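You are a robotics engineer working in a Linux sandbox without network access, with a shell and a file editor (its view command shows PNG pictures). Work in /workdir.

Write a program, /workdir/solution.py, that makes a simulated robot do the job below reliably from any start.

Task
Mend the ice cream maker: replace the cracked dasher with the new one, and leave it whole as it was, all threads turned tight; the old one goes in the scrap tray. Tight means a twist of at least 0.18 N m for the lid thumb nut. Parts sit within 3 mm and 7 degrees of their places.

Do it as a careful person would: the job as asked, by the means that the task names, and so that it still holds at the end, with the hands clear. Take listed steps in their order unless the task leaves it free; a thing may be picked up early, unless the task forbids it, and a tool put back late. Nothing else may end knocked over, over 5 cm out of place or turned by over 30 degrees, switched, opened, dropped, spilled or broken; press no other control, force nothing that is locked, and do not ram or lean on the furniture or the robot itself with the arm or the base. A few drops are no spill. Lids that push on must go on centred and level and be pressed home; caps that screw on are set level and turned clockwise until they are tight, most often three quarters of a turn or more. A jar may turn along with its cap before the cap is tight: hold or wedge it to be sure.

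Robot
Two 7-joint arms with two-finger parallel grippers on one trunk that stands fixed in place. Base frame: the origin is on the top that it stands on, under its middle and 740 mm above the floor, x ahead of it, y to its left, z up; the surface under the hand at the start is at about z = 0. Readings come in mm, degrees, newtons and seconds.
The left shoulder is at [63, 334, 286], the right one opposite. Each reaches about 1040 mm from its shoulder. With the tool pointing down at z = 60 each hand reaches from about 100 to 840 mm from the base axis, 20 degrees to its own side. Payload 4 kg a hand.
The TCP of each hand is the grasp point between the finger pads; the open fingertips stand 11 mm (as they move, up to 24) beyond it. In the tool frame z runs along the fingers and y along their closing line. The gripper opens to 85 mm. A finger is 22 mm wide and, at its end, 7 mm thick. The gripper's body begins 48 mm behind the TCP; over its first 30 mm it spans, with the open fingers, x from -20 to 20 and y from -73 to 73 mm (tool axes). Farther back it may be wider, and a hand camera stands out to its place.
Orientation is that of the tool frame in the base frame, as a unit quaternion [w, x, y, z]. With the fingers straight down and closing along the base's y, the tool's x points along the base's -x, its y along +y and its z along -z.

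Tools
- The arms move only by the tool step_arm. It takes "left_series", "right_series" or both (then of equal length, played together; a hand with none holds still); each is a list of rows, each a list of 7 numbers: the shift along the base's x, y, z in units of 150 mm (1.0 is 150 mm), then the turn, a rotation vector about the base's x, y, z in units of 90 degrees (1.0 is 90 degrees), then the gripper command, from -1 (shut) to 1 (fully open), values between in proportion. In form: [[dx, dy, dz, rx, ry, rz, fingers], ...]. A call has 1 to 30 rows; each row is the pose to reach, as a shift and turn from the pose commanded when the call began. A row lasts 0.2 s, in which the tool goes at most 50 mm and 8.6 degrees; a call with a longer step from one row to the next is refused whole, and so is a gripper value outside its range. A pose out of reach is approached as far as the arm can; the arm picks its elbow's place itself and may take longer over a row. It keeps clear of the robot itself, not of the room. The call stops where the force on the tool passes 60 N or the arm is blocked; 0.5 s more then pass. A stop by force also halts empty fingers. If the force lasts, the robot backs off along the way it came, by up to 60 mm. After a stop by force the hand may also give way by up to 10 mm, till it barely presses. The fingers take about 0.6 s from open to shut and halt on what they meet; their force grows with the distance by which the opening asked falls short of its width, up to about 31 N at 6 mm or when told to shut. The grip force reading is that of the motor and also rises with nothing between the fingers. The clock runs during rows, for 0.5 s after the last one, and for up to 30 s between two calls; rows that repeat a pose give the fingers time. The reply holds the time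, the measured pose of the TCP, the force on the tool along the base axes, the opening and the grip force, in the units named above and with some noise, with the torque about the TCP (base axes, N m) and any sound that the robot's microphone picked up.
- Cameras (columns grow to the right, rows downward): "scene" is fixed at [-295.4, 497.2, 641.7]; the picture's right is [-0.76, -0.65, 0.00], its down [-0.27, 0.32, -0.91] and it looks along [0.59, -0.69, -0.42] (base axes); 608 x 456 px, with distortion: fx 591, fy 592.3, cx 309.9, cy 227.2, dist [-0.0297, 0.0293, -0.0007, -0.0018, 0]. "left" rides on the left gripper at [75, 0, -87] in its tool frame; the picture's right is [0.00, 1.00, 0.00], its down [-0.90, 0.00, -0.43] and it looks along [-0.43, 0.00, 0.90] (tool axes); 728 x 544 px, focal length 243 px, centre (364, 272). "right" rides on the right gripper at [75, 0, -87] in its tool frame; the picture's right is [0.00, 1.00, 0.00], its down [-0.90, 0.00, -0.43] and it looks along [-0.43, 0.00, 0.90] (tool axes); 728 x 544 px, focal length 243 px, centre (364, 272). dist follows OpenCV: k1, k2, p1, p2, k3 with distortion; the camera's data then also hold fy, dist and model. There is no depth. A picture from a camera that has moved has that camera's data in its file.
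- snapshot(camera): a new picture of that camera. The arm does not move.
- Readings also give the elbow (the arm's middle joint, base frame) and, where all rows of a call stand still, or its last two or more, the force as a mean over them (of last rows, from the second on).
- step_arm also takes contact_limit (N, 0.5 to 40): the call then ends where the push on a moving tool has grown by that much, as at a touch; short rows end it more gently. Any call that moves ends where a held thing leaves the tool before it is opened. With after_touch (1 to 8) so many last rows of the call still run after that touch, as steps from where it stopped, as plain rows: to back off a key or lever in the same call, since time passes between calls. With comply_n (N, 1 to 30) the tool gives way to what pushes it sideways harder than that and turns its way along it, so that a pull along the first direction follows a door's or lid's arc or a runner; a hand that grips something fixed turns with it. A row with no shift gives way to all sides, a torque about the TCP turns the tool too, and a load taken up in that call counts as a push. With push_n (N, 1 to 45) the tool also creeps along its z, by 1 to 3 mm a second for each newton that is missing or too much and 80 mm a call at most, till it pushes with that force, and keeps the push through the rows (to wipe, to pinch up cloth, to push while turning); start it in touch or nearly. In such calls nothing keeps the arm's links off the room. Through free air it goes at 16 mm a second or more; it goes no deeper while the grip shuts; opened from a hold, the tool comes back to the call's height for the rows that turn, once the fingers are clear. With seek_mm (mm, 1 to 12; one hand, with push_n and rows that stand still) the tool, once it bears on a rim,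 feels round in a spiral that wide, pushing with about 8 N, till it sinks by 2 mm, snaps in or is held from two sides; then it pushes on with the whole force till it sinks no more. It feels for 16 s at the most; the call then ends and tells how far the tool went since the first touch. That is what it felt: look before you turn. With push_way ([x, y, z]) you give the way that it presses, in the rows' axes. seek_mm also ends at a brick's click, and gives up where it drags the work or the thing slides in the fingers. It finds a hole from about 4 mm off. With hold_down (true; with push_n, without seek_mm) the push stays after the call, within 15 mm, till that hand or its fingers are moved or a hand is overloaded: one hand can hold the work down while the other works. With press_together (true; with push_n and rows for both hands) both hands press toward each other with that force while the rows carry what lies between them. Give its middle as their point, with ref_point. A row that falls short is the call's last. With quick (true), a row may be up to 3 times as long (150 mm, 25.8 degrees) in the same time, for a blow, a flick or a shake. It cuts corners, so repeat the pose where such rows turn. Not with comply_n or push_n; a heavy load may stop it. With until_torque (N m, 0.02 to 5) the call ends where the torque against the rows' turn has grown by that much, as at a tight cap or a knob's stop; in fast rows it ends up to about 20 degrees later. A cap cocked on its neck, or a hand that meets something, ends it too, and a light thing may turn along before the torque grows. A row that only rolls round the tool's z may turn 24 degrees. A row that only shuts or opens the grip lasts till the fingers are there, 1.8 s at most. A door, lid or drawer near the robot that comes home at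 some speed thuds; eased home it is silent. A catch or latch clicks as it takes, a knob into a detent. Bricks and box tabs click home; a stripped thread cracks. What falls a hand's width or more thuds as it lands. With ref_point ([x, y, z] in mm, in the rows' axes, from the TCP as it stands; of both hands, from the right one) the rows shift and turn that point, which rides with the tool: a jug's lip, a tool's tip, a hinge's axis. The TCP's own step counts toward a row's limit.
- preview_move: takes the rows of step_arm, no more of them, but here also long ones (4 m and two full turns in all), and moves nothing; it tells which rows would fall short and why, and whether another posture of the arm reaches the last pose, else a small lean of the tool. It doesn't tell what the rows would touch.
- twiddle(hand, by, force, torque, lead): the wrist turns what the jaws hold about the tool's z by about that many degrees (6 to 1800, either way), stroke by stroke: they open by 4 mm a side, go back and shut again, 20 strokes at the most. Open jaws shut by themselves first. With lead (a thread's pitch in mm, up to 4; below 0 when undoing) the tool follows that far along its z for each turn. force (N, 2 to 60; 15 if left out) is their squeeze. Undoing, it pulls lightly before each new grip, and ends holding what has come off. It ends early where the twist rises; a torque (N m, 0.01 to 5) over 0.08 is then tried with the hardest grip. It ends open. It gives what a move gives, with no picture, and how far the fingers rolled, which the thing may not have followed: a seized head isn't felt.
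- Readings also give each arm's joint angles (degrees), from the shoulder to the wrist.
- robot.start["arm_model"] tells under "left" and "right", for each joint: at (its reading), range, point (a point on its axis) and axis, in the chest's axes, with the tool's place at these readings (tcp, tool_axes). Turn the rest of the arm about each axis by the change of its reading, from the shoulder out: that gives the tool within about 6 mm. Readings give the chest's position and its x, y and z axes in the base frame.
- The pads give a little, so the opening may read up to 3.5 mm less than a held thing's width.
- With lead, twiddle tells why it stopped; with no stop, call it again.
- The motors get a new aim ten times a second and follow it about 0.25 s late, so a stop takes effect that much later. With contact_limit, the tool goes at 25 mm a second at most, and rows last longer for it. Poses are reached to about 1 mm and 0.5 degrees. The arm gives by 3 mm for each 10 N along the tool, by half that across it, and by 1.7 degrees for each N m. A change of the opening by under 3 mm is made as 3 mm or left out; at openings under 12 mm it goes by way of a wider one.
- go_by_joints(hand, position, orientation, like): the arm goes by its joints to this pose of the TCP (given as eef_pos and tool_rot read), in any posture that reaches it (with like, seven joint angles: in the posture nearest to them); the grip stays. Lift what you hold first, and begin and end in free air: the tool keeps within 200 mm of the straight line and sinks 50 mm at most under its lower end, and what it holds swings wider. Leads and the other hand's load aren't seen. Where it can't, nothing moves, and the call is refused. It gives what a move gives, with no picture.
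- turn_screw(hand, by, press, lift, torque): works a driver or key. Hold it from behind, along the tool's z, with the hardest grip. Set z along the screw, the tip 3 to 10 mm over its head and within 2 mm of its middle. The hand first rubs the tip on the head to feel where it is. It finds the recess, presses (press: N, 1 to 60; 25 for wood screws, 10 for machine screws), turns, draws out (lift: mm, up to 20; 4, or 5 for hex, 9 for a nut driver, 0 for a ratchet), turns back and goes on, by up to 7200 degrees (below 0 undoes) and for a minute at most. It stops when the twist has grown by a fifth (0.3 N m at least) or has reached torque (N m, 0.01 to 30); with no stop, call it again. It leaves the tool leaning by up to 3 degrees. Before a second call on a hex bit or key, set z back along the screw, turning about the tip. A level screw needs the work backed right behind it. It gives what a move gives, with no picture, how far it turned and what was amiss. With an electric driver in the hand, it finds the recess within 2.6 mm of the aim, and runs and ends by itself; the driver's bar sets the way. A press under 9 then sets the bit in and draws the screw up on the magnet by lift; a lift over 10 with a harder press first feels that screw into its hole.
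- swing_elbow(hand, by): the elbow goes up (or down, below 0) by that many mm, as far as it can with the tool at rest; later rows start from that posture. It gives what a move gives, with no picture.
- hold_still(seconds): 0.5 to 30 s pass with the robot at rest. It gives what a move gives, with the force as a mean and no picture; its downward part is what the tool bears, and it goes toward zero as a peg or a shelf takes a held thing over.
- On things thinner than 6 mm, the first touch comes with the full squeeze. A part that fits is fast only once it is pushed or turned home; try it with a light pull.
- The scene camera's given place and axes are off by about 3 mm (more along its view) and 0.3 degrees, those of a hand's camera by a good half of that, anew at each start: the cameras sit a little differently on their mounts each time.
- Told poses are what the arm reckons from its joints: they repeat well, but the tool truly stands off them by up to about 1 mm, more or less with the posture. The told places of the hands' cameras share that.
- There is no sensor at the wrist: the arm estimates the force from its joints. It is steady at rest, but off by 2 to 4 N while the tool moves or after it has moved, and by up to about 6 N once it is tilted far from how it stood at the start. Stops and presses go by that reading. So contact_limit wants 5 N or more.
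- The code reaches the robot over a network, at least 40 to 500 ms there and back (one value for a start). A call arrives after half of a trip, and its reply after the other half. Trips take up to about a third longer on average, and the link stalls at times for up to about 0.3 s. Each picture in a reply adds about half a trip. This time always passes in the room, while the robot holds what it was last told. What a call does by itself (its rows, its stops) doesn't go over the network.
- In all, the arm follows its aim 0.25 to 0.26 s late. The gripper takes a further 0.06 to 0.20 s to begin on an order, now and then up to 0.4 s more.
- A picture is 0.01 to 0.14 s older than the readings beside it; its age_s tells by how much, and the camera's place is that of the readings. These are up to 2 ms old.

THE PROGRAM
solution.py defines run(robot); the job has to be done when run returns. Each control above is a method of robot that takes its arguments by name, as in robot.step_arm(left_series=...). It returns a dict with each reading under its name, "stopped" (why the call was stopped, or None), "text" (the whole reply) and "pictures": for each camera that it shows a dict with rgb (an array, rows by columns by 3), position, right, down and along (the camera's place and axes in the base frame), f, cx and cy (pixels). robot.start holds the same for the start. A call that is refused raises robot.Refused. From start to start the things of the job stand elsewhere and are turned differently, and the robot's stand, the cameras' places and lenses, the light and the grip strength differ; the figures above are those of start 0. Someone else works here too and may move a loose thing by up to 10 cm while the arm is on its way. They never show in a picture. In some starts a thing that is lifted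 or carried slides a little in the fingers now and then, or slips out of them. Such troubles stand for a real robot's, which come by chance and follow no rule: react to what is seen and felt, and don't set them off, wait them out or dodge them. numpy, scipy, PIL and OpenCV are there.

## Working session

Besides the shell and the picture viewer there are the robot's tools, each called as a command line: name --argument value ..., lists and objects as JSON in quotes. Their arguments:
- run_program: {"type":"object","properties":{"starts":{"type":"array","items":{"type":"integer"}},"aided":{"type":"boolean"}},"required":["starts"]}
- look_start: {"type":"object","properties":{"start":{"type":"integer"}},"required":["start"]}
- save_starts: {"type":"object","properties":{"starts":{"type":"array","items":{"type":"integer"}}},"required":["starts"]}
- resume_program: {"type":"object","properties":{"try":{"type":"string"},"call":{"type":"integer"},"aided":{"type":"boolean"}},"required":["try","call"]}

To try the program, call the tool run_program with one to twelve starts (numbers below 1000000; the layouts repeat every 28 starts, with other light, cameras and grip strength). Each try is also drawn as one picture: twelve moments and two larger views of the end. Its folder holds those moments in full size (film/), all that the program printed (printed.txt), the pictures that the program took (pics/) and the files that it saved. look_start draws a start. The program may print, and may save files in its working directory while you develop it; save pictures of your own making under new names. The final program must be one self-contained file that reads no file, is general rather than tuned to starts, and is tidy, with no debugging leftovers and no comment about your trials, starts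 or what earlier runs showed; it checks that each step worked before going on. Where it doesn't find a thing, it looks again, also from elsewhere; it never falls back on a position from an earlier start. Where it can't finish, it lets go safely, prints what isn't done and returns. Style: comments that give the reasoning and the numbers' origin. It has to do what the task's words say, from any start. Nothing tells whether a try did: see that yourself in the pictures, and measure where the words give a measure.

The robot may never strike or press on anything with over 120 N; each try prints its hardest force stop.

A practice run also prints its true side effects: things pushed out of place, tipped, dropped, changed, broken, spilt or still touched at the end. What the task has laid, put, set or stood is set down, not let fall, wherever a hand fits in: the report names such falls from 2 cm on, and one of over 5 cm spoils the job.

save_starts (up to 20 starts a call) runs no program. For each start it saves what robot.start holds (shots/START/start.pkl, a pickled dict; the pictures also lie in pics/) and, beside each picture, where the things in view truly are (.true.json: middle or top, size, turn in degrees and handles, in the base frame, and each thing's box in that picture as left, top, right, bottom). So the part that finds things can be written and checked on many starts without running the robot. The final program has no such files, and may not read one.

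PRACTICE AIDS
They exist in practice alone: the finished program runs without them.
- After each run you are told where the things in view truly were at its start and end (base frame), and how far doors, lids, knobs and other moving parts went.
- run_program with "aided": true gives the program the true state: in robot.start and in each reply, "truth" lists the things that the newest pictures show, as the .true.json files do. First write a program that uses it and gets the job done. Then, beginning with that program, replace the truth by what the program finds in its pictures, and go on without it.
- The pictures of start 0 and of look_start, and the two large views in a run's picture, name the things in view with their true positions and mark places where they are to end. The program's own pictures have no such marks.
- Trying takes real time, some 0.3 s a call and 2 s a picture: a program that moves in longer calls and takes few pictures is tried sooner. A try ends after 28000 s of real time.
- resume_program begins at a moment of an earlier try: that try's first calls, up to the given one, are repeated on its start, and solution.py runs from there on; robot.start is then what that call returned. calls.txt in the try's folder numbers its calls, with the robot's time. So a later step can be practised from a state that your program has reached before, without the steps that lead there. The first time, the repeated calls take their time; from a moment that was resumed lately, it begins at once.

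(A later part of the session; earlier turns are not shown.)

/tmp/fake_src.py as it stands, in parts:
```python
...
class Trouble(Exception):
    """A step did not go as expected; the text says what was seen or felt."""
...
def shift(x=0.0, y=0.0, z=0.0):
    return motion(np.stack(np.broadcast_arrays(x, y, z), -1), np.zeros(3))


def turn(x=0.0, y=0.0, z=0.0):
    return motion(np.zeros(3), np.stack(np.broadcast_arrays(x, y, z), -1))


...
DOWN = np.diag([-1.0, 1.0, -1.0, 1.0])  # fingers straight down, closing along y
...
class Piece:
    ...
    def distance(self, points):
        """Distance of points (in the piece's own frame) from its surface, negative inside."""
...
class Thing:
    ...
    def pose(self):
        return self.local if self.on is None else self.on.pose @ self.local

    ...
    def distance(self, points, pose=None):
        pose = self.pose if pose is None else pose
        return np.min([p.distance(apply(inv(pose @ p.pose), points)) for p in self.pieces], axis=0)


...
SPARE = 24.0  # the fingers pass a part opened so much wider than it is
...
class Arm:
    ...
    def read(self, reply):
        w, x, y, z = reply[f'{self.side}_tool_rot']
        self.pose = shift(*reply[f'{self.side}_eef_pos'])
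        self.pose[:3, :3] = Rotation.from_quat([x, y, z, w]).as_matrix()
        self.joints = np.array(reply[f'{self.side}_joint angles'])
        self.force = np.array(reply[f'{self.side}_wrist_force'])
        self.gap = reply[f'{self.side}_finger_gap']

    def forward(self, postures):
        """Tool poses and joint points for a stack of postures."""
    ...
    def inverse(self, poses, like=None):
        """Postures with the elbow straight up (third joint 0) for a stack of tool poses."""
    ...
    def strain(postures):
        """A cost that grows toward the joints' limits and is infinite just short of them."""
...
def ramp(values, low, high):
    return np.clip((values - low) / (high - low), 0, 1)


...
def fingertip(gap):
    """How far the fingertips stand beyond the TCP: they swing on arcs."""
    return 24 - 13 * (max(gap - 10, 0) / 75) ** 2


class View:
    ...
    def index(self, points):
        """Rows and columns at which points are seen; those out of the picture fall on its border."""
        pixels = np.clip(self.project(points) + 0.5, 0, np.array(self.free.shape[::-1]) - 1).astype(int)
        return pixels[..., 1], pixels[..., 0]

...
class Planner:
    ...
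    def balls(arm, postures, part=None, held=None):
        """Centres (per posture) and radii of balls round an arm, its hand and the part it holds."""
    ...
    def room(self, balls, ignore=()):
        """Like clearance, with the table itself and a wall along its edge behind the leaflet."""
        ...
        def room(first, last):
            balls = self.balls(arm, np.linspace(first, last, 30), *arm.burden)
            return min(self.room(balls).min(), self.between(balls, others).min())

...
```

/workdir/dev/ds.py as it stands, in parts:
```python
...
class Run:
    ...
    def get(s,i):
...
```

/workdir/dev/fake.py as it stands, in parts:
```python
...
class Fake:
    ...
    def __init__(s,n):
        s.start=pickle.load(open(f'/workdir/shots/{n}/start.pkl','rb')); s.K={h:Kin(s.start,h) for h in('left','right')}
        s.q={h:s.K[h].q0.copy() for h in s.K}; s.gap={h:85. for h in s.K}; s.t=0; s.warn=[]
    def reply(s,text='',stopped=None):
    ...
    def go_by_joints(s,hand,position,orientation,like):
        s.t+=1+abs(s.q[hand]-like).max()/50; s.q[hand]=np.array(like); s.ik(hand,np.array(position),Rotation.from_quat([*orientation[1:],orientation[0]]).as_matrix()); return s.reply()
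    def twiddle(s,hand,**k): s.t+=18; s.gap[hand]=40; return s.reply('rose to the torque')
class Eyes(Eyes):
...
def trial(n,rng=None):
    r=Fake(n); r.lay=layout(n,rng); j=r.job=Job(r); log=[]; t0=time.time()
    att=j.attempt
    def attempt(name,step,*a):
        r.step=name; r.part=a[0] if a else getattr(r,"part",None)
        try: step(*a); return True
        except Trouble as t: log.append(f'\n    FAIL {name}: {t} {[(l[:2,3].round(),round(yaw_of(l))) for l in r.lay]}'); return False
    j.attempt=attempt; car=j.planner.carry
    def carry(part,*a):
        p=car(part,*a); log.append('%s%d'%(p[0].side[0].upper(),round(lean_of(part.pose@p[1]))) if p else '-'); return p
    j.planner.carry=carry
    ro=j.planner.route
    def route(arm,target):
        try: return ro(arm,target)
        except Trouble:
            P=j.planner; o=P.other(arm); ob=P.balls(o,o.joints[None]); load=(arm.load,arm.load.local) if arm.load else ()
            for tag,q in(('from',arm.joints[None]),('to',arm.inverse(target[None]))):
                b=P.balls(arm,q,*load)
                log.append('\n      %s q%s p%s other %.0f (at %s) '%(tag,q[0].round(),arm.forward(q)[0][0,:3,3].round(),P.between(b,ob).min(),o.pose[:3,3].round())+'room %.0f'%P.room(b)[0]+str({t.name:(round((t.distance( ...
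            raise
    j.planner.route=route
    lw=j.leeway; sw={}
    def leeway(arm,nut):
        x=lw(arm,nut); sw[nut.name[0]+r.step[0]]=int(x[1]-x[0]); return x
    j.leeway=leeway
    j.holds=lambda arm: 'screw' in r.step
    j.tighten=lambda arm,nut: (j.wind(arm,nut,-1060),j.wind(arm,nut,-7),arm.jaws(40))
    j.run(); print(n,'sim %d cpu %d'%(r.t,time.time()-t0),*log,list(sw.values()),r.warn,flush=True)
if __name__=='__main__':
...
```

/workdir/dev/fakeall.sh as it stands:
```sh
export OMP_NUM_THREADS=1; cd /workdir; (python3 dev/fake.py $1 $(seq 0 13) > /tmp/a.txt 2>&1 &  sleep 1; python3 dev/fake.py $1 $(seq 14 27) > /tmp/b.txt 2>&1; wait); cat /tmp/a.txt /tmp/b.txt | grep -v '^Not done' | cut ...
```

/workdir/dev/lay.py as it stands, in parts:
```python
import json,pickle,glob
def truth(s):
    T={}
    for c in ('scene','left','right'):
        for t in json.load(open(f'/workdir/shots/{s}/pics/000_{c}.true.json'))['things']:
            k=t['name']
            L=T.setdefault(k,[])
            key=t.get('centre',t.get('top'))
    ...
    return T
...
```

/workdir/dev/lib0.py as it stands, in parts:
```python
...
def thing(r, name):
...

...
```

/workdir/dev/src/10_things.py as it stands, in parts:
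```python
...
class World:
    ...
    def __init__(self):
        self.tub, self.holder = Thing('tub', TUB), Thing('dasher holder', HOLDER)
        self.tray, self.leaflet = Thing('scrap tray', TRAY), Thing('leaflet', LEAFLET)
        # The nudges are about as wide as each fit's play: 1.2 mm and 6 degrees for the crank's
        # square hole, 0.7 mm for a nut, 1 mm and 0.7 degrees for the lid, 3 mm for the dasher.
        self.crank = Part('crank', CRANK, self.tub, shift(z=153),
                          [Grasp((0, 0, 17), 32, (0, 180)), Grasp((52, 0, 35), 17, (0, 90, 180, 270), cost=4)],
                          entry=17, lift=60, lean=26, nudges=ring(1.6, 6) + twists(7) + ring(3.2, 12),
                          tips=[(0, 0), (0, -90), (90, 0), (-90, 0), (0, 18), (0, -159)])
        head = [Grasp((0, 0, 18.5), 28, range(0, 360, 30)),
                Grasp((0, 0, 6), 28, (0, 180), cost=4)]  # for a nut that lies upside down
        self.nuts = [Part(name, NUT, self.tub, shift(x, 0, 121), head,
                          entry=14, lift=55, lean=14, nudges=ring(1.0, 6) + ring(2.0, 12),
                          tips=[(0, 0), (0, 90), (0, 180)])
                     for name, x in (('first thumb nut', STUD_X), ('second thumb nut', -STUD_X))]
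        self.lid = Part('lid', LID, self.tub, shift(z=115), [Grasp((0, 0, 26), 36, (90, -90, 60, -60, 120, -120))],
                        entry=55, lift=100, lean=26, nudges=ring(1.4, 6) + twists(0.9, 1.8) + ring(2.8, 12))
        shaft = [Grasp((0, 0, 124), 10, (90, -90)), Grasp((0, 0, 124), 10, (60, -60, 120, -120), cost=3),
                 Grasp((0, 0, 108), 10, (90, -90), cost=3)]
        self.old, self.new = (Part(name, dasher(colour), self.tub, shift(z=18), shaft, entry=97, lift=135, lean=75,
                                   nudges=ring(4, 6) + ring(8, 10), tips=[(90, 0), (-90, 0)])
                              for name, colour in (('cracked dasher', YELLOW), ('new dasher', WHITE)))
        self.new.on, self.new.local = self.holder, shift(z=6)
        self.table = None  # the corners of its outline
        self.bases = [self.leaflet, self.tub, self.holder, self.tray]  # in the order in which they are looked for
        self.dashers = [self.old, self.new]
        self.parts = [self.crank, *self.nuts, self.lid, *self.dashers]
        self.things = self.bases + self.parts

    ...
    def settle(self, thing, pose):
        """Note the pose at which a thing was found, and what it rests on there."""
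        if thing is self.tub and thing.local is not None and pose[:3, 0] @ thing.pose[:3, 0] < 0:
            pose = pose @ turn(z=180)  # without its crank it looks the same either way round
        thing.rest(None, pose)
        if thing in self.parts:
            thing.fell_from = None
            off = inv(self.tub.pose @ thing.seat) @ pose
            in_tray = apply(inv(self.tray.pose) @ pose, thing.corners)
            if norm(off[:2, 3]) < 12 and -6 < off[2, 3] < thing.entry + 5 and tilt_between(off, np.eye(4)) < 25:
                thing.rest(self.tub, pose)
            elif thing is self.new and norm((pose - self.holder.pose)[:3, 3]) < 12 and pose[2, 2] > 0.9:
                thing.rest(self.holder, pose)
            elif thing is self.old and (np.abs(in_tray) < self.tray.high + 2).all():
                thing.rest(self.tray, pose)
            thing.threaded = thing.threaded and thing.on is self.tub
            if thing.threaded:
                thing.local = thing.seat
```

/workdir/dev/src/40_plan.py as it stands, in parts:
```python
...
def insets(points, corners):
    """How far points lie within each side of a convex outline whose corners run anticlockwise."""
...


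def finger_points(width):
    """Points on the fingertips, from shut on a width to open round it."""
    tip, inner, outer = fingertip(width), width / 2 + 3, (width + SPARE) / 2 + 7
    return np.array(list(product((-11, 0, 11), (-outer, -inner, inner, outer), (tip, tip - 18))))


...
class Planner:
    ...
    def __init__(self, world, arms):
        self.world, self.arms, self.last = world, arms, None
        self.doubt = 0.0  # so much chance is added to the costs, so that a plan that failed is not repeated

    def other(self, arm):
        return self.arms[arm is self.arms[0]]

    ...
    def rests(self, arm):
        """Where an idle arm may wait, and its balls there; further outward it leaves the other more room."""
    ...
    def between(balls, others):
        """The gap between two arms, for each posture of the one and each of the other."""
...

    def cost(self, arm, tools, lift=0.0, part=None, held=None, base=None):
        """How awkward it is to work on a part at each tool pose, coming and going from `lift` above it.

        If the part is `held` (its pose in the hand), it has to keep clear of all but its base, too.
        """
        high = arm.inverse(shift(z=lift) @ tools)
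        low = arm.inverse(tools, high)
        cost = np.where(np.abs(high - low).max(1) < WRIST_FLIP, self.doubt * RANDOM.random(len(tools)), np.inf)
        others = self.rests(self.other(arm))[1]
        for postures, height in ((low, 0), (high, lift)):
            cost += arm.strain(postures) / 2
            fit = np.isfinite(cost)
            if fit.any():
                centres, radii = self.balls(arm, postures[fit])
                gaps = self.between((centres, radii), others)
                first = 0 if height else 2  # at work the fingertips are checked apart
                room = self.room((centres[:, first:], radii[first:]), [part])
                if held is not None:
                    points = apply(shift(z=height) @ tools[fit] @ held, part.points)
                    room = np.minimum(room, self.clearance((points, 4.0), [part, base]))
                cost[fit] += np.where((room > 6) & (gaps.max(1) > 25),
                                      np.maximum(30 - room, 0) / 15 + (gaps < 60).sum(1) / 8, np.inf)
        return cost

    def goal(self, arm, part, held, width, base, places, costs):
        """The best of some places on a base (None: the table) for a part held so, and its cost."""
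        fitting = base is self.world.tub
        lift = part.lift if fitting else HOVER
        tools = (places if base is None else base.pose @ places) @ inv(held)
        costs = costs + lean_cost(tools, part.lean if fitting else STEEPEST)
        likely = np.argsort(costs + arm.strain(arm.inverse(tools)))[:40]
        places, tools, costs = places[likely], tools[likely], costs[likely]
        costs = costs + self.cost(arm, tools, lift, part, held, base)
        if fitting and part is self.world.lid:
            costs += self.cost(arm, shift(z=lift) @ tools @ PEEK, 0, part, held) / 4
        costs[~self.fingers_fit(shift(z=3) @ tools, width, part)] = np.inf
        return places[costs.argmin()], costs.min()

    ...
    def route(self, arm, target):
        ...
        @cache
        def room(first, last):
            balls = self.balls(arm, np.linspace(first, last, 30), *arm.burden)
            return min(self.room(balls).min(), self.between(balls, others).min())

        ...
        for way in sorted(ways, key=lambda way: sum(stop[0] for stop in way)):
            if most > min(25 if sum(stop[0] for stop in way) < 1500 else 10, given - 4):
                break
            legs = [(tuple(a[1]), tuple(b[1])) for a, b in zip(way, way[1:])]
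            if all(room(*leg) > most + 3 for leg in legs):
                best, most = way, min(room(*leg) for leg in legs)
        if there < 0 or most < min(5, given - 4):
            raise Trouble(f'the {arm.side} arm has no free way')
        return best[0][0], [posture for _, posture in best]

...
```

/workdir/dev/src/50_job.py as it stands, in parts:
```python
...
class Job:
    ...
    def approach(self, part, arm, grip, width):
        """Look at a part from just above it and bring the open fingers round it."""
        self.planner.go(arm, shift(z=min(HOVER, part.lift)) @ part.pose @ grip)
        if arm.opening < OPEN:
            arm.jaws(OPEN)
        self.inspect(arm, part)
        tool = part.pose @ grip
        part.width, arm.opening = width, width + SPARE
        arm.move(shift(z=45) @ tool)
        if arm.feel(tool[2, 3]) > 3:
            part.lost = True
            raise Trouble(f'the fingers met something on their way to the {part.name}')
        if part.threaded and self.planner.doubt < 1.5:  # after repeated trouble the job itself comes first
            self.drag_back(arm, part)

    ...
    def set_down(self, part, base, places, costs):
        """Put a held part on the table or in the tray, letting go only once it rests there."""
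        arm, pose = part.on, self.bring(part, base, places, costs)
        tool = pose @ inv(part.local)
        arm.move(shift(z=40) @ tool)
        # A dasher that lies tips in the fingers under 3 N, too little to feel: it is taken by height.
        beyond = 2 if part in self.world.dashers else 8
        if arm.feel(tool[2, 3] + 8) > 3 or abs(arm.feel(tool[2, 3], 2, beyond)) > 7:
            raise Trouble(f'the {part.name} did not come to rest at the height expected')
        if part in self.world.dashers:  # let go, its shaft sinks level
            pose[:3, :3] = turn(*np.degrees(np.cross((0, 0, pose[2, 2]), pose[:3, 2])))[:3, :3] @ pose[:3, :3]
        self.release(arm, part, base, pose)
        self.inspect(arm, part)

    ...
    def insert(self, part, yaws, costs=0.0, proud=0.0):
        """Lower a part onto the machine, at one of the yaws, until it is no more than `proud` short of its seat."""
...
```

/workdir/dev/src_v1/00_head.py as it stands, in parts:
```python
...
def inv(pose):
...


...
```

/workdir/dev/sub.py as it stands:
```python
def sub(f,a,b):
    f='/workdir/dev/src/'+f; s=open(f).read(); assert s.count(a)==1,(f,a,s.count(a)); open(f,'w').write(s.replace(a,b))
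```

View /workdir/dev/m1.png

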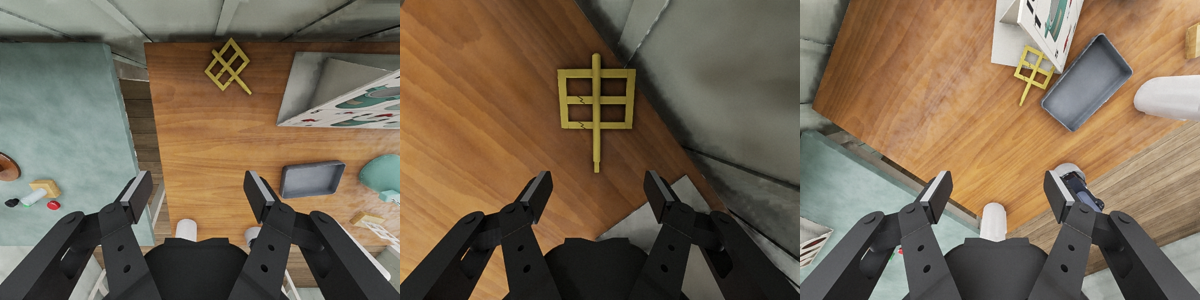

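```bash
cd /workdir; awk '/look011.png/,/look026.png/' runs/047_start88/log.txt | grep -v "look_at\|find\|back_off" | cut -c1-230 | sed 's/  */ /g; s/ tz [-0-9.]*//; s/ f \[[^]]*\]//' | grep -v "gap 8[45]"; cat dev/ds.py | head -40; cat > dev/x3.py <<'E'
exec(open('/workdir/dev/fake.py').read().split("class Eyes(Eyes)")[0])
L=pickle.load(open('/workdir/runs/047_start95/looks.pkl','rb')); l=L[22]
r=Fake(11); r.start=pickle.load(open('/workdir/runs/047_start95/start.pkl','rb')); j=Job(r); w=j.world; w.table=l['table']; N={t.name:t for t in w.things}
for n,(on,loc) in l['state'].items(): N[n].on=N.get(on); N[n].local=loc; N[n].lost=False
for a in j.arms: a.pose,a.gap,a.joints,a.opening=l['arms'][a.side]
a=j.arms[0]; T=a.pose.copy(); T[:3,3]=(649.8,140.5,28.8); w.old.local=inv(T)@w.old.pose; w.old.on=a; a.load=w.old
tg=shift(335.2,-94.5,112.7)@turn(z=98.6)@DOWN; P=j.planner
print('here',P.room(P.balls(a,a.joints[None],*a.burden)))
rise,Q=P.route(a,tg); print(rise,np.round(Q))
for p,q in zip(Q,Q[1:]):
    b=P.balls(a,np.linspace(p,q,100),*a.burden); print('leaflet gap',(w.leaflet.distance(b[0])-b[1]).min())
E
python3 dev/x3.py
```

```text
 77 LOOK look011.png right look<inspect<approach
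 follow first thumb nut True 0.86 moved [ 1.4 -0. 0. ] [-0. -0. 0.2] true-est [-1.5 -0.6 -0. ] yaw -62/-1.3 tilt 90/90.0
 78 206.1 r move<approach<pick [315.9 -12. 81.7] [ -0.2 -30. 27.8] gap 52.3 q [ 61 29 -4 138 120 23 26]
 79 208.7 r feel<approach<pick [316.4 -12.8 46.1] [ -0.1 -30. 27.7] gap 52.3 q [ 56 36 -11 139 130 31 16] TOUCH
 80 210.0 r feel<approach<pick [316.9 -12.6 46.3] [ 0. -30. 27.7] gap 52.3 q [ 56 37 -11 139 130 31 16] TOUCH
!!!! TROUBLE the fingers met something on their way to the first thumb nut
 82 220.4 r swing<swing<travel [329.9 -24.3 251.9] [ 21. -10.3 -63.3] gap 52.3 q [ 63 9 0 112 27 50 39]
 83 224.1 r swing<swing<travel [225.3 -2.1 330.3] [ 0.3 0.2 -134.7] gap 52.3 q [ 65 8 2 94 0 78 -18]
 96 LOOK look017.png right look<inspect<approach
 follow first thumb nut True 0.69 moved [-0.4 0.4 0. ] [-0. -0. 0.] true-est [ 0.3 0.2 -0. ] yaw -62/-3.6 tilt 90/90.0
 97 260.7 r move<approach<pick [348.6 3.4 73.5] [ -0.2 -40.1 -154.6] gap 52.3 q [ 42 61 0 63 -11 94 -13]
 98 263.3 r feel<approach<pick [349. 4.1 38.8] [ -0.2 -40.1 -154.6] gap 52.3 q [ 42 64 0 63 -10 91 -13] TOUCH
 99 265.2 r feel<approach<pick [348.6 3.8 29. ] [ -0.2 -40.1 -154.6] gap 52.3 q [ 42 65 0 63 -10 90 -13]
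100 266.6 r jaws<jaws<grip [348.5 3.8 29. ] [ -0.2 -40.1 -154.6] gap 27.6 q [ 42 65 0 63 -10 90 -13]
101 268.1 r feel<pick<lay_aside [348.9 3.9 44.5] [ -0.1 -40. -154.6] gap 27.6 q [ 42 64 0 63 -10 92 -13]
102 269.1 r pick<lay_aside<take_off [348.4 3.2 89.3] [ -0.2 -40.1 -154.6] gap 27.6 q [ 41 60 0 63 -10 96 -14]
103 270.5 r travel<go<bring [348.2 3.6 169.7] [ -0.1 -40. -154.6] gap 27.6 q [ 41 54 -1 60 -10 105 -16]
104 274.6 r swing<swing<travel [482.6 9.2 70.6] [ -0.1 6.2 -151.2] gap 27.6 q [ 39 42 0 92 2 40 -12]
105 276.1 r swing<swing<travel [490.5 9.9 70.8] [ 0.4 8.6 -150.2] gap 0.0 q [ 39 42 0 93 3 37 -12] stopped (right hand): the held thing left the tool; the commanded pose is now the measured 
!!!! TROUBLE the first thumb nut slipped out of the fingers
108 286.1 r swing<travel<go [380. 9.9 329.9] [ 0.1 0.1 -135. ] gap 24.0 q [45 22 -2 75 1 83 -2]
120 LOOK look023.png right look<inspect<approach
 follow first thumb nut True 0.87 moved [-0.3 0.5 0. ] [-0. 0. 0.] true-est [ 0.7 -0.6 1. ] yaw -172/-111.0 tilt 180/180.0
121 320.3 r move<approach<pick [371.1 31.4 69.6] [ 0.1 0. 158.8] gap 52.3 q [ 50 39 2 99 -2 42 -69]
122 322.9 r feel<approach<pick [371.3 31.7 24. ] [ 0.1 0. 158.8] gap 52.3 q [ 50 44 2 100 -2 36 -69]
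123 324.4 r jaws<jaws<grip [371.5 31.8 24.3] [ 0.1 0. 158.8] gap 28.1 q [ 50 44 2 100 -2 36 -69]
124 325.6 r feel<pick<lay_aside [371.2 31.7 39.7] [ 0.1 0. 158.8] gap 28.1 q [ 50 42 0 100 0 38 -70]
125 326.7 r pick<lay_aside<take_off [370.9 30.8 84.2] [ 0.1 0. 158.8] gap 28.1 q [ 50 38 1 98 0 44 -70]
126 333.8 r swing<travel<go [549.9 29.7 84.3] [ 0. 0. -90.2] gap 28.1 q [36 52 -1 67 1 61 53]
127 LOOK look024.png right look<bring<set_down
 follow first thumb nut True 0.74 moved [ 0. 0.2 -0. ] [ 0. -0. 0.] true-est [0.1 1.1 1.2] yaw -61/-0.2 tilt 180/180.0
128 335.1 r move<set_down<lay_aside [550.1 30.2 65.5] [ 0.1 0.1 -90.2] gap 28.1 q [36 53 -1 68 1 59 53]
129 337.2 r feel<set_down<lay_aside [549.8 29.7 32.5] [ 0. 0. -90.2] gap 28.1 q [36 56 -1 68 1 55 53]
130 339.4 r feel<set_down<lay_aside [550.3 30.3 24.4] [ 0. 0. -90.2] gap 28.1 q [36 57 -1 69 1 55 53] TOUCH
131 340.7 r jaws<jaws<release [550.3 30.3 24.3] [ 0. 0. -90.2] gap 52.1 q [36 57 -1 69 1 55 53]
132 342.1 r release<set_down<lay_aside [550.1 29.8 84.6] [ 0. 0. -90.2] gap 52.1 q [35 52 -2 66 2 61 53]
133 LOOK look025.png right look<inspect<set_down
 follow first thumb nut True 0.86 moved [ 0.1 -0. 0. ] [ 0. -0. -0.] true-est [-0.1 1. 1. ] yaw -61/-0.0 tilt 180/180.0
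134 346.8 r travel<go<approach [549.5 29.4 124.4] [ 0. 0. -90.2] gap 52.1 q [35 49 -2 64 2 66 53]
135 349.1 r swing<swing<travel [ 465.8 -196.5 326.9] [ 0. 0.1 -135. ] gap 52.1 q [18 16 1 84 0 80 27]
136 351.5 r swing<swing<travel [ 249.9 -330.2 400.1] [ 0.2 0. 180. ] gap 52.1 q [ 2 -17 1 103 0 94 0]
141 LOOK look026.png left look<inspect<approach
"""offline data set of logged looks"""
import sys,pickle,glob,time,os
sys.path.insert(0,'/workdir/dev')
_src=''.join(open(f).read() for f in sorted(glob.glob('/workdir/dev/src/[0-9]*.py')))
_f='/tmp/ds_src%d.py'%os.getpid(); open(_f,'w').write(_src); exec(compile(_src,_f,'exec'))
CC=float(os.environ.get('CC',.5))
np.set_printoptions(suppress=True,precision=2,linewidth=220)
NAMES = {'tub': 'ice cream tub', 'crank': 'ice cream crank', 'lid': 'ice cream lid', 'first thumb nut': 'lid thumb nut', 'second thumb nut': 'lid thumb nut','scrap tray': 'scrap', 'leaflet': 'ice cream leaflet'}
class A:
    def __init__(s,side): s.side=side; s.mount=CAMERA.copy()
def truth_of(thing,truth):
    c=[t for t in truth or [] if t['name']==NAMES.get(thing.name,thing.name)]
    if thing.root.local is not None: c.sort(key=lambda t:norm(np.array(t.get('centre',t.get('top')))-middle(thing)))
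    return c[0] if c else None
def middle(thing,pose=None): return apply(thing.pose if pose is None else pose,((thing.low+thing.high)/2)[None])[0]
def flat_pose(thing,t):
    P=shift(*t.get('centre',t.get('top')))@turn(z=t['yaw'])@shift(*-(thing.low+thing.high)/2); P[2,3]=0; return P
class Run:
    def __init__(s,d):
        s.d=d if d.startswith('/') else '/workdir/runs/'+d; s.name=s.d.split('/')[-1]
        s.looks=pickle.load(open(s.d+'/looks.pkl','rb')); s.start=pickle.load(open(s.d+'/start.pkl','rb'))
        class R: start=s.start
        s.arms={h:Arm(R,h) for h in('left','right')}
        for a in s.arms.values():
            a.off=np.zeros(3)
        t=s.start.get('truth'); s.t0=t['things'] if isinstance(t,dict) else t
        s.pose0={h:a.pose.copy() for h,a in s.arms.items()}
        f=s.d+'/mount%s.pkl'%CC
        if not os.path.exists(f):
            O={h:[mount_offset(v)] for (h,a),v in zip(s.arms.items(),s.start_views())}
            for i,l in enumerate(s.looks):
                if l['arms'][l['camera']][1]>84:
                    w,v,a=s.get(i); O[a.side].append(mount_offset(v))
            pickle.dump(O,open(f,'wb'))
        s.offsets=pickle.load(open(f,'rb'))
        for h,a in s.arms.items(): a.off=np.median(s.offsets[h],0)
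    def start_views(s):
        V=[]
        for h,a in s.arms.items(): a.read(s.start); V.append(View(s.start['pictures'][h],a,a.off))
        return V
here [-3.6]
80 [[ 22.  44.   0.  67.  10.  63. -75.]
 [ 57.  38.   0.  90.   0.  52.  24.]]
leaflet gap -4.979841789677096
```

```bash
cd /workdir; awk '/look014.png/,/look016.png/' runs/047_start93/log.txt | cut -c1-230 | sed 's/  */ /g; s/ tz [-0-9.]*//'; cat > dev/moved.py <<'E'
"""bystanders that moved in logged runs: moved.py 047"""
import pickle,glob,sys,numpy as np
for f in sorted(glob.glob('/workdir/runs/%s*/looks.pkl'%sys.argv[1])):
    L=pickle.load(open(f,'rb')); last={}; out=[]
    for i,l in enumerate(L):
        for t in l['truth'] or []:
            if t['name'] in('ice cream leaflet','scrap tray','dasher holder','ice cream tub'):
                c=np.array([*t['centre'][:2],t['yaw']]); p=last.get(t['name'])
                if p is not None and np.abs((c-p[1]+180)%360-180).max()>4: out.append('%s %d-%d %s'%(t['name'].split()[-1],p[0],i,c-p[1]))
                last[t['name']]=i,c
    if out: print(f.split('/')[-2],*out[:4],sep=' | ')
E
python3 dev/moved.py 03; python3 dev/moved.py 047
```

```text
132 LOOK look014.png left look<inspect<approach
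 follow tub True 0.90 moved [ 0.8 -0.3 -0. ] [0. 0. 0.1] true-est [-0.8 -0.2 0.4] yaw -113/-112.9 tilt 0/0.0
 follow cracked dasher True 0.61 moved [ 0. -0. 0.] [0. 0.1 0.1] true-est [-0.9 0.8 -0.9] yaw -113/-112.8 tilt 0/0.1
133 305.3 l move<approach<pick [303.1 -76. 194.7] [ -0.4 40. 156.9] f [ 0.7 -0.2 -2.9] gap 34.0 q [ 80 20 1 122 70 34 -116]
134 307.9 l feel<approach<pick [303. -76.2 150.2] [ -0.4 40. 156.9] f [-0.3 0.8 -1.5] gap 34.0 q [ 82 26 4 125 83 31 -132]
135 309.3 l jaws<jaws<grip [302.9 -76.2 150.2] [ -0.4 40. 156.9] f [-0.3 0.7 -1.5] gap 10.0 q [ 82 26 4 125 83 31 -132]
136 313.9 l feel<pick<take [303.5 -76.1 247.4] [ -0.3 40. 157.1] f [ 0. 1.3 -0.5] gap 10.0 q [ 77 14 -3 118 59 40 -101]
137 314.7 l pick<take<scrap [303.3 -76.2 285. ] [ 0.1 39.9 157.2] f [ 0.2 0.9 -1.8] gap 10.0 q [ 76 10 -4 114 52 44 -92]
138 316.3 l travel<go<bring [302.4 -76.3 365.6] [ 0.1 39.9 157.2] f [ 0. 0. -1.8] gap 10.0 q [ 74 5 -6 104 42 55 -77]
139 319.1 l swing<swing<travel [373.6 146.9 227.7] [ -5.9 -0.4 -154.3] f [ 0.2 0.8 -0.5] gap 9.6 q [ 34 16 2 103 2 66 -59]
140 321.9 l swing<swing<travel [421.8 243.9 225.3] [ -0.3 -41.1 -106.8] f [-2.8 1.7 0.1] gap 9.6 q [-14 27 1 102 -35 78 -42]
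141 323.5 l swing<travel<go [421.3 245.6 95.5] [ 0.3 -41.2 -107.1] f [-1.3 0.4 -0.9] gap 9.6 q [-15 41 0 109 -40 61 -29]
142 LOOK look015.png left look<bring<set_down
 follow cracked dasher True 0.75 moved [ 3.4 -3.9 2.9] [1.3 0.7 2.2] true-est [-0.6 1.8 -2. ] yaw -16/-14.6 tilt 78/80.1
 follow scrap tray True 0.76 moved [-1.1 0.6 -0. ] [0. 0. 0.1] true-est [-0.4 -1.7 0. ] yaw -107/73.2 tilt 0/0.0
143 325.4 l move<set_down<scrap [420.7 248.9 70.2] [ 1.4 -41.9 -109.9] f [-1.1 1.7 -0.7] gap 9.6 q [-16 45 -1 108 -40 59 -25]
144 327.4 l feel<set_down<scrap [421.1 249. 38.5] [ 1.5 -41.9 -110. ] f [-1. 0. -0.2] gap 9.6 q [-17 50 -2 108 -41 56 -22]
145 329.2 l feel<set_down<scrap [420.8 248.6 29.3] [ 1.5 -42.3 -109.9] f [-1.2 0.4 1.6] gap 9.6 q [-17 51 -2 108 -41 55 -21]
146 330.6 l jaws<jaws<release [420.9 249. 28.8] [ 1.3 -42.3 -109.9] f [-0.8 0.6 0.8] gap 34.0 q [-17 51 -2 108 -41 55 -21]
147 331.9 l release<set_down<scrap [421. 248.4 88.4] [ 1.6 -42.2 -110. ] f [-0.9 1.1 -0.3] gap 33.6 q [-16 43 -1 108 -39 62 -26]
148 LOOK look016.png left look<inspect<set_down
038_start83 | tub 5-6 [ -1.  -9. -26.]
047_start93 | tray 15-16 [-11.   5.   1.]
047_start95 | leaflet 22-23 [-139. -102.   39.] | tray 22-23 [-116.  -50.    0.] | leaflet 24-25 [11. 17. -5.] | leaflet 26-27 [ 86.  13. -16.]
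```

```bash
cd /workdir/dev; export OMP_NUM_THREADS=1; cat > /tmp/e.py <<'E'
import sys; sys.path.insert(0,'/workdir/dev')
from sub import sub
# A
sub('40_plan.py', '''    """Points on the fingertips, from shut on a width to open round it."""
    tip, inner, outer = fingertip(width), width / 2 + 3, (width + SPARE) / 2 + 7
    return np.array(list(product((-11, 0, 11), (-outer, -inner, inner, outer), (tip, tip - 18))))
''', '''    """Points on the fingers, from shut on a width to open round it. From 7 mm at the tip they thicken 1 in 2."""
    tip, inner, outer = fingertip(width), width / 2 + 3, (width + SPARE) / 2 + 7
    profile = [(inner, tip), (inner, tip - 18), (outer, tip), *[(outer + 1 + up / 2, tip - up) for up in (6, 12, 20)]]
    return np.array([(x, side * y, z) for x in (-11, 0, 11) for side in (1, -1) for y, z in profile])
''')
# B
sub('40_plan.py', '''is not repeated

''', '''is not repeated
        self.blocked = []  # tool poses that a hand did not reach, as something unseen was in the way

''')
sub('40_plan.py', '''        others = self.rests(self.other(arm))[1]
        for postures''', '''        for tool in self.blocked:
            cost += 8 * (norm((tools - tool)[:, :3, 3], axis=1) < 20) * (np.abs(tools[:, :3, 1] @ tool[:3, 1]) > 0.8)
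        others = self.rests(self.other(arm))[1]
        for postures''')
sub('50_job.py', '''            part.lost = True
            raise Trouble(f'the fingers met''', '''            part.lost = True
            self.planner.blocked.append(tool)
            raise Trouble(f'the fingers met''')
sub('50_job.py', '''beyond)) > 7:
''', '''beyond)) > 7:
            self.planner.blocked.append(tool)
''')
# C
s=open('src/40_plan.py').read(); i=s.index('        @cache\n        def room(first'); k=s.index("        return best[0][0]")
open('src/40_plan.py','w').write(s[:i]+'''        def gaps(postures):
            balls = self.balls(arm, postures, *arm.burden)
            over_table = insets(balls[0][:, 0], self.world.table).min(1) if arm.load else np.inf  # should it slip
            return np.minimum(np.minimum(self.room(balls), self.between(balls, others)[:, 0]), over_table)

        @cache
        def spare(first, last):
            """How much more than 25 mm a leg keeps clear. Near its ends, a way need be no wider than they are."""
            postures = np.linspace(first, last, 40)
            to_ends = norm((arm.forward(postures)[0][:, None] - [arm.pose, target])[..., :2, 3], axis=2)
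            found, wanted = gaps(postures), 25 - (ramp(to_ends, 150, 50) * np.maximum(29 - given, 0)).max(1)
            return np.where(found < np.minimum(wanted, 5), -np.inf, found - wanted).min()

        given, best, most = gaps(np.array([arm.joints, end])), None, -np.inf
        for way in sorted(ways, key=lambda way: sum(stop[0] for stop in way)):
            if most > (0 if sum(stop[0] for stop in way) < 1500 else -15):
                break
            legs = [(tuple(a[1]), tuple(b[1])) for a, b in zip(way, way[1:])]
            if all(spare(*leg) > most + 3 for leg in legs):
                best, most = way, min(spare(*leg) for leg in legs)
        if best is None or given[1] < 0:
            raise Trouble(f'the {arm.side} arm has no free way')
'''+s[k:])
# E, F
sub('10_things.py', "tips=[(0, 0), (0, 90), (0, 180)])", "tips=[(0, 0), (0, 90), (0, 180), (0, 50)])")
sub('10_things.py', '''        if thing is self.tub and thing.local is not None and pose[:3, 0] @ thing.pose[:3, 0] < 0:
            pose = pose @ turn(z=180)  # without its crank it looks the same either way round
''', '''        if thing in (self.tub, self.lid) and thing.local is not None and pose[:3, 0] @ thing.pose[:3, 0] < 0:
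            pose = pose @ turn(z=180)  # these look the same either way round
''')
s=open('fake.py').read()
s=s.replace("""        s.t+=1+abs(s.q[hand]-like).max()/50;""","""        arm=s.job.arms[hand=='right']
        if arm.load:
            T=arm.forward(np.linspace(s.q[hand],like,20))[0]; d=s.carried.setdefault(s.step,[0,999,0])
            d[0]+=norm(np.diff(T[:,:3,3],axis=0),axis=1).sum(); d[1]=min(d[1],insets(T[:,:3,3],s.job.world.table).min()); d[2]+=abs(s.q[hand]-like).max()
        s.t+=1+abs(s.q[hand]-like).max()/50;""").replace("s.t=0; s.warn=[]","s.t=0; s.warn=[]; s.carried={}")
s=s.replace("*log,list(sw.values()),r.warn,","*log,min(sw.values(),default=0),r.warn,' '.join('%d/%d'%(v[0],v[2]) for v in r.carried.values()),'inset %d'%min([v[1] for v in r.carried.values()]+[999]),")
open('fake.py','w').write(s)
E
python3 /tmp/e.py && python3 x3.py && time bash fakeall.sh
```

```text
here [-3.6]
0 [[ 22.  50.   0.  72.  10.  53. -76.]
 [ 40.  12.   0.  86.   0.  81. -26.]
 [ 57.  38.   0.  90.   0.  52.  24.]]
leaflet gap 23.712539997130285
leaflet gap 139.527927994653
0 sim 506 cpu 8 R0 R0 R0 R0 R40 R10 R0 R0 R0 R0 320 [] 260/106 188/146 377/147 401/92 403/121 350/70 553/121 145/27 393/95 181/106 inset 130
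1 sim 519 cpu 9 L0 L0 L0 R0 L40 R0 R0 L0 L0 L0 320 [] 268/56 300/98 220/104 393/42 634/129 205/38 456/48 229/44 140/50 189/42 inset 175
2 sim 520 cpu 9 R0 L0 R0 L0 R50 R10 L0 L0 R0 R0 320 [] 277/46 336/137 231/132 745/92 456/173 330/76 493/55 280/68 267/35 193/38 inset 160
3 sim 518 cpu 9 R0 R0 L0 R0 R50 R10 R0 R0 L0 R0 320 [] 273/61 257/171 282/169 571/80 1083/205 411/68 556/78 255/32 197/21 195/46 inset 71
4 sim 515 cpu 10 L0 L0 L0 R0 R50 R0 R0 L10 L0 L0 320 [] 284/43 470/163 217/178 442/78 719/145 156/28 631/111 383/49 126/26 206/32 inset 165
5 sim 505 cpu 10 R0 R0 R0 R0 R50 R0 R0 R0 R0 R0 320 [] 319/41 328/132 293/133 712/101 405/150 317/55 517/71 340/60 292/48 239/33 inset 187
6 sim 540 cpu 9 R0 L0 R0 R0 R50 R10 R0 L0 R0 R0 210 [] 269/52 433/172 275/135 512/85 437/146 213/53 475/95 424/68 272/36 186/35 inset 157
7 sim 505 cpu 8 L0 L0 L0 L0 R40 L0 L0 L0 L0 L0 320 [] 277/40 397/175 238/121 517/64 445/127 201/30 565/70 440/61 215/22 199/28 inset 79
8 sim 516 cpu 9 R0 R0 L0 R0 L40 R0 R0 R0 L0 R0 320 [] 299/72 266/85 285/132 613/71 716/187 411/92 493/48 265/68 204/24 221/57 inset 142
9 sim 519 cpu 9 R0 R0 L0 L0 L40 R10 L0 R0 L0 R0 320 [] 304/38 212/191 351/106 582/61 527/106 400/67 660/77 133/24 366/66 196/25 inset 56
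10 sim 498 cpu 8 R0 R0 R0 R10 L40 R0 R10 R0 R0 R0 320 [] 296/32 236/137 356/128 367/58 395/85 405/77 234/37 238/32 329/32 192/26 inset 28
11 sim 506 cpu 8 R0 R0 R0 R0 R40 R10 R0 R0 R0 R0 320 [] 261/77 195/131 399/156 381/51 1177/206 301/51 440/62 230/31 399/66 206/78 inset 45
12 sim 539 cpu 9 R0 L0 R0 R0 L60 R0 R0 L10 R0 R0 210 [] 274/38 478/150 299/163 528/74 415/131 346/151 524/82 383/122 299/44 315/46 inset 28
13 sim 515 cpu 9 R0 L0 R0 R0 R50 R10 R0 L0 R0 R0 320 [] 268/39 325/144 363/151 463/71 478/122 231/62 488/91 292/27 331/52 214/38 inset 151
14 sim 509 cpu 9 R0 R0 R0 R0 R40 R0 R0 R0 R0 R0 320 [] 270/39 296/195 367/140 610/112 436/125 356/83 399/106 201/31 347/43 186/25 inset 160
15 sim 543 cpu 9 R0 L0 L0 R0 R60 R0 R0 L0 L0 R0 180 [] 297/43 361/109 191/133 371/52 576/59 370/63 472/74 395/87 133/38 185/22 inset 183
16 sim 510 cpu 9 R0 R0 R0 R0 L40 R10 R0 R0 R0 R0 320 [] 302/93 346/159 363/183 431/52 661/198 205/44 510/67 382/52 275/48 219/79 inset 145
17 sim 504 cpu 9 R0 R0 R0 R0 R60 R0 R0 R0 R0 R0 320 [] 277/65 427/157 268/157 425/74 603/122 339/78 360/93 448/59 250/34 194/50 inset 192
18 sim 536 cpu 10 R0 L0 R0 R0 R50 R0 R0 L0 R0 R0 220 [] 288/42 292/188 193/165 809/119 456/149 310/121 694/81 244/62 228/33 205/26 inset 153
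19 sim 505 cpu 8 R0 R0 R0 R0 R40 R0 R0 R0 R0 R0 320 [] 254/132 191/107 210/161 456/54 564/186 394/67 521/65 228/36 152/17 212/125 inset 161
20 sim 504 cpu 8 L0 L0 L0 L0 L50 L0 L0 L0 L0 L0 320 [] 298/28 211/151 327/149 438/79 449/77 302/56 274/75 132/15 264/54 197/17 inset 229
21 sim 501 cpu 8 L0 L0 L0 L0 L50 L0 L0 L0 L0 L0 320 [] 270/35 265/135 390/161 392/51 410/118 299/124 385/44 165/19 287/57 192/24 inset 199
22 sim 577 cpu 11 R0 L0 R0 R0 R40 R10 R0 L0 R0 R0 160 [] 296/39 226/149 301/144 1047/130 661/192 380/105 683/98 178/70 300/40 245/32 inset 87
23 sim 516 cpu 9 R0 L0 L0 L0 R50 R0 L0 L0 L0 R0 320 [] 269/35 244/110 227/101 679/96 431/134 351/69 555/93 161/20 162/52 195/25 inset 140
24 sim 542 cpu 10 R0 L0 L0 L0 R50 R0 L0 L10 L0 R0 170 [] 298/56 335/107 217/104 773/95 446/156 352/90 509/60 240/50 151/44 217/44 inset 168
25 sim 540 cpu 12 R0 R0 L0 L0 R50 R10 L0 R0 L0 R0 320 [] 475/95 576/208 808/236 652/77 373/172 312/72 506/69 383/69 578/94 397/81 inset 91
26 sim 515 cpu 9 R0 R0 R0 R0 R40 R20 R0 R0 R0 R0 320 [] 271/38 302/147 294/148 521/87 758/186 365/91 342/80 298/45 252/33 187/23 inset 77
27 sim 498 cpu 8 R0 R0 R0 R0 R40 R0 R0 R0 R0 R0 320 [] 290/106 258/146 185/109 425/46 446/104 338/66 550/69 173/18 157/21 175/106 inset 5
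real	2m19.248s
user	4m29.346s
sys	0m0.839s
```

```bash
cd /workdir/dev; export OMP_NUM_THREADS=1; cat > /tmp/e.py <<'E'
import sys; sys.path.insert(0,'/workdir/dev')
from sub import sub
sub('40_plan.py', '''            over_table = insets(balls[0][:, 0], self.world.table).min(1) if arm.load else np.inf  # should it slip
            return np.minimum(np.minimum(self.room(balls), self.between(balls, others)[:, 0]), over_table)
''', '''            return np.minimum(self.room(balls), self.between(balls, others)[:, 0])
''')
sub('40_plan.py', '''            to_ends = norm((arm.forward(postures)[0][:, None] - [arm.pose, target])[..., :2, 3], axis=2)
            found, wanted = gaps(postures), 25 - (ramp(to_ends, 150, 50) * np.maximum(29 - given, 0)).max(1)
''', '''            track = arm.forward(postures)[0][:, :2, 3]
            near = ramp(norm(track[:, None] - [arm.pose[:2, 3], target[:2, 3]], axis=2), 150, 50)
            found, wanted = gaps(postures), 25 - (near * np.maximum(29 - given, 0)).max(1)
            if arm.load:  # a part is best carried over the table
                found = np.minimum(found, np.maximum(insets(track, self.world.table).min(1) + 200 * near.max(1), 6))
''')
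sub('40_plan.py', '''        likely = np.argsort(costs + arm.strain(arm.inverse(tools)))[:40]
''', '''        postures, taking = arm.inverse(tools), arm.inverse((part.pose @ inv(held))[None])
        costs = costs + np.maximum(np.abs(postures - taking)[:, 4] - 90, 0) / 40  # a twisting forearm swings it wide
        likely = np.argsort(costs + arm.strain(postures))[:40]
''')
E
python3 /tmp/e.py && python3 x3.py && time bash fakeall.sh | cut -c1-150
```

```text
here [-3.6]
0 [[ 22.  50.   0.  72.  10.  53. -76.]
 [ 40.  12.   0.  86.   0.  81. -26.]
 [ 57.  38.   0.  90.   0.  52.  24.]]
leaflet gap 23.712539997130285
leaflet gap 139.527927994653
0 sim 506 cpu 8 R0 R0 R0 R0 R40 R10 R0 R0 R0 R0 320 [] 260/106 188/146 377/147 401/92 403/121 350/70 553/121 145/27 393/95 181/106 inset 130
1 sim 519 cpu 9 L0 L0 L0 R0 L40 R0 R0 L0 L0 L0 320 [] 268/56 300/98 220/104 393/42 634/129 205/38 456/48 229/44 140/50 189/42 inset 175
2 sim 520 cpu 9 R0 L0 R0 L0 R50 R10 L0 L0 R0 R0 320 [] 277/46 336/137 231/132 745/92 456/173 330/76 493/55 280/68 267/35 193/38 inset 160
3 sim 518 cpu 9 R0 R0 L0 R0 R50 R10 R0 R0 L0 R0 320 [] 273/61 257/171 282/169 571/80 1083/205 411/68 556/78 255/32 197/21 195/46 inset 71
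4 sim 515 cpu 9 L0 L0 L0 R0 R50 R0 R0 L10 L0 L0 320 [] 284/43 470/163 217/178 442/78 719/145 156/28 631/111 383/49 126/26 206/32 inset 165
5 sim 505 cpu 10 R0 R0 R0 R0 R50 R0 R0 R0 R0 R0 320 [] 319/41 328/132 293/133 712/101 405/150 317/55 517/71 340/60 292/48 239/33 inset 187
6 sim 540 cpu 9 R0 L0 R0 R0 R50 R10 R0 L0 R0 R0 210 [] 269/52 433/172 275/135 512/85 437/146 213/53 475/95 424/68 272/36 186/35 inset 157
7 sim 505 cpu 8 L0 L0 L0 L0 R40 L0 L0 L0 L0 L0 320 [] 277/40 397/175 238/121 517/64 445/127 201/30 565/70 440/61 215/22 199/28 inset 79
8 sim 516 cpu 9 R0 R0 L0 R0 L40 R0 R0 R0 L0 R0 320 [] 299/72 266/85 285/132 613/71 716/187 411/92 493/48 265/68 204/24 221/57 inset 142
9 sim 519 cpu 9 R0 R0 L0 L0 L40 R10 L0 R0 L0 R0 320 [] 304/38 212/191 351/106 582/61 527/106 400/67 660/77 133/24 366/66 196/25 inset 56
10 sim 498 cpu 8 R0 R0 R0 R10 L40 R0 R10 R0 R0 R0 320 [] 296/32 236/137 356/128 367/58 395/85 405/77 234/37 238/32 329/32 192/26 inset 28
11 sim 507 cpu 11 R0 R0 R0 R0 R40 R10 R0 R0 R0 R0 320 [] 261/77 195/131 399/156 381/51 1239/170 301/51 440/62 230/31 399/66 206/78 inset 45
12 sim 539 cpu 9 R0 L0 R0 R0 L60 R0 R0 L10 R0 R0 210 [] 274/38 478/150 299/163 528/74 415/131 346/151 524/82 383/122 299/44 315/46 inset 28
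13 sim 515 cpu 8 R0 L0 R0 R0 R50 R10 R0 L0 R0 R0 320 [] 268/39 325/144 363/151 463/71 478/122 231/62 488/91 292/27 331/52 214/38 inset 151
14 sim 509 cpu 9 R0 R0 R0 R0 R40 R0 R0 R0 R0 R0 320 [] 270/39 296/195 367/140 610/112 436/125 356/83 399/106 201/31 347/43 186/25 inset 160
15 sim 543 cpu 9 R0 L0 L0 R0 R60 R0 R0 L0 L0 R0 180 [] 297/43 361/109 191/133 371/52 576/59 370/63 472/74 395/87 133/38 185/22 inset 183
16 sim 510 cpu 9 R0 R0 R0 R0 L40 R10 R0 R0 R0 R0 320 [] 302/93 346/159 363/183 431/52 661/198 205/44 510/67 382/52 275/48 219/79 inset 145
17 sim 504 cpu 8 R0 R0 R0 R0 R60 R0 R0 R0 R0 R0 320 [] 277/65 427/157 268/157 425/74 603/122 339/78 360/93 448/59 250/34 194/50 inset 192
18 sim 536 cpu 10 R0 L0 R0 R0 R50 R0 R0 L0 R0 R0 220 [] 288/42 292/188 193/165 809/119 456/149 310/121 694/81 244/62 228/33 205/26 inset 153
19 sim 505 cpu 8 R0 R0 R0 R0 R40 R0 R0 R0 R0 R0 320 [] 254/132 191/107 210/161 456/54 564/186 394/67 521/65 228/36 152/17 212/125 inset 161
20 sim 504 cpu 8 L0 L0 L0 L0 L50 L0 L0 L0 L0 L0 320 [] 298/28 211/151 327/149 438/79 449/77 302/56 274/75 132/15 264/54 197/17 inset 229
21 sim 501 cpu 8 L0 L0 L0 L0 L50 L0 L0 L0 L0 L0 320 [] 270/35 265/135 390/161 392/51 410/118 299/124 385/44 165/19 287/57 192/24 inset 199
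22 sim 577 cpu 11 R0 L0 R0 R0 R40 R10 R0 L0 R0 R0 160 [] 296/39 226/149 301/144 1047/130 661/192 380/105 683/98 178/70 300/40 245/32 inset 87
23 sim 516 cpu 8 R0 L0 L0 L0 R50 R0 L0 L0 L0 R0 320 [] 269/35 244/110 227/101 679/96 431/134 351/69 555/93 161/20 162/52 195/25 inset 140
24 sim 542 cpu 10 R0 L0 L0 L0 R50 R0 L0 L10 L0 R0 170 [] 298/56 335/107 217/104 773/95 446/156 352/90 509/60 240/50 151/44 217/44 inset 168
25 sim 540 cpu 11 R0 R0 L0 L0 R50 R10 L0 R0 L0 R0 320 [] 475/95 576/208 808/236 652/77 373/172 312/72 506/69 383/69 578/94 397/81 inset 91
26 sim 515 cpu 8 R0 R0 R0 R0 R40 R20 R0 R0 R0 R0 320 [] 271/38 302/147 294/148 521/87 758/186 365/91 342/80 298/45 252/33 187/23 inset 77
27 sim 498 cpu 8 R0 R0 R0 R0 R40 R0 R0 R0 R0 R0 320 [] 290/106 258/146 185/109 425/46 446/104 338/66 550/69 173/18 157/21 175/106 inset 5
real	2m17.257s
user	4m30.465s
sys	0m0.641s
```

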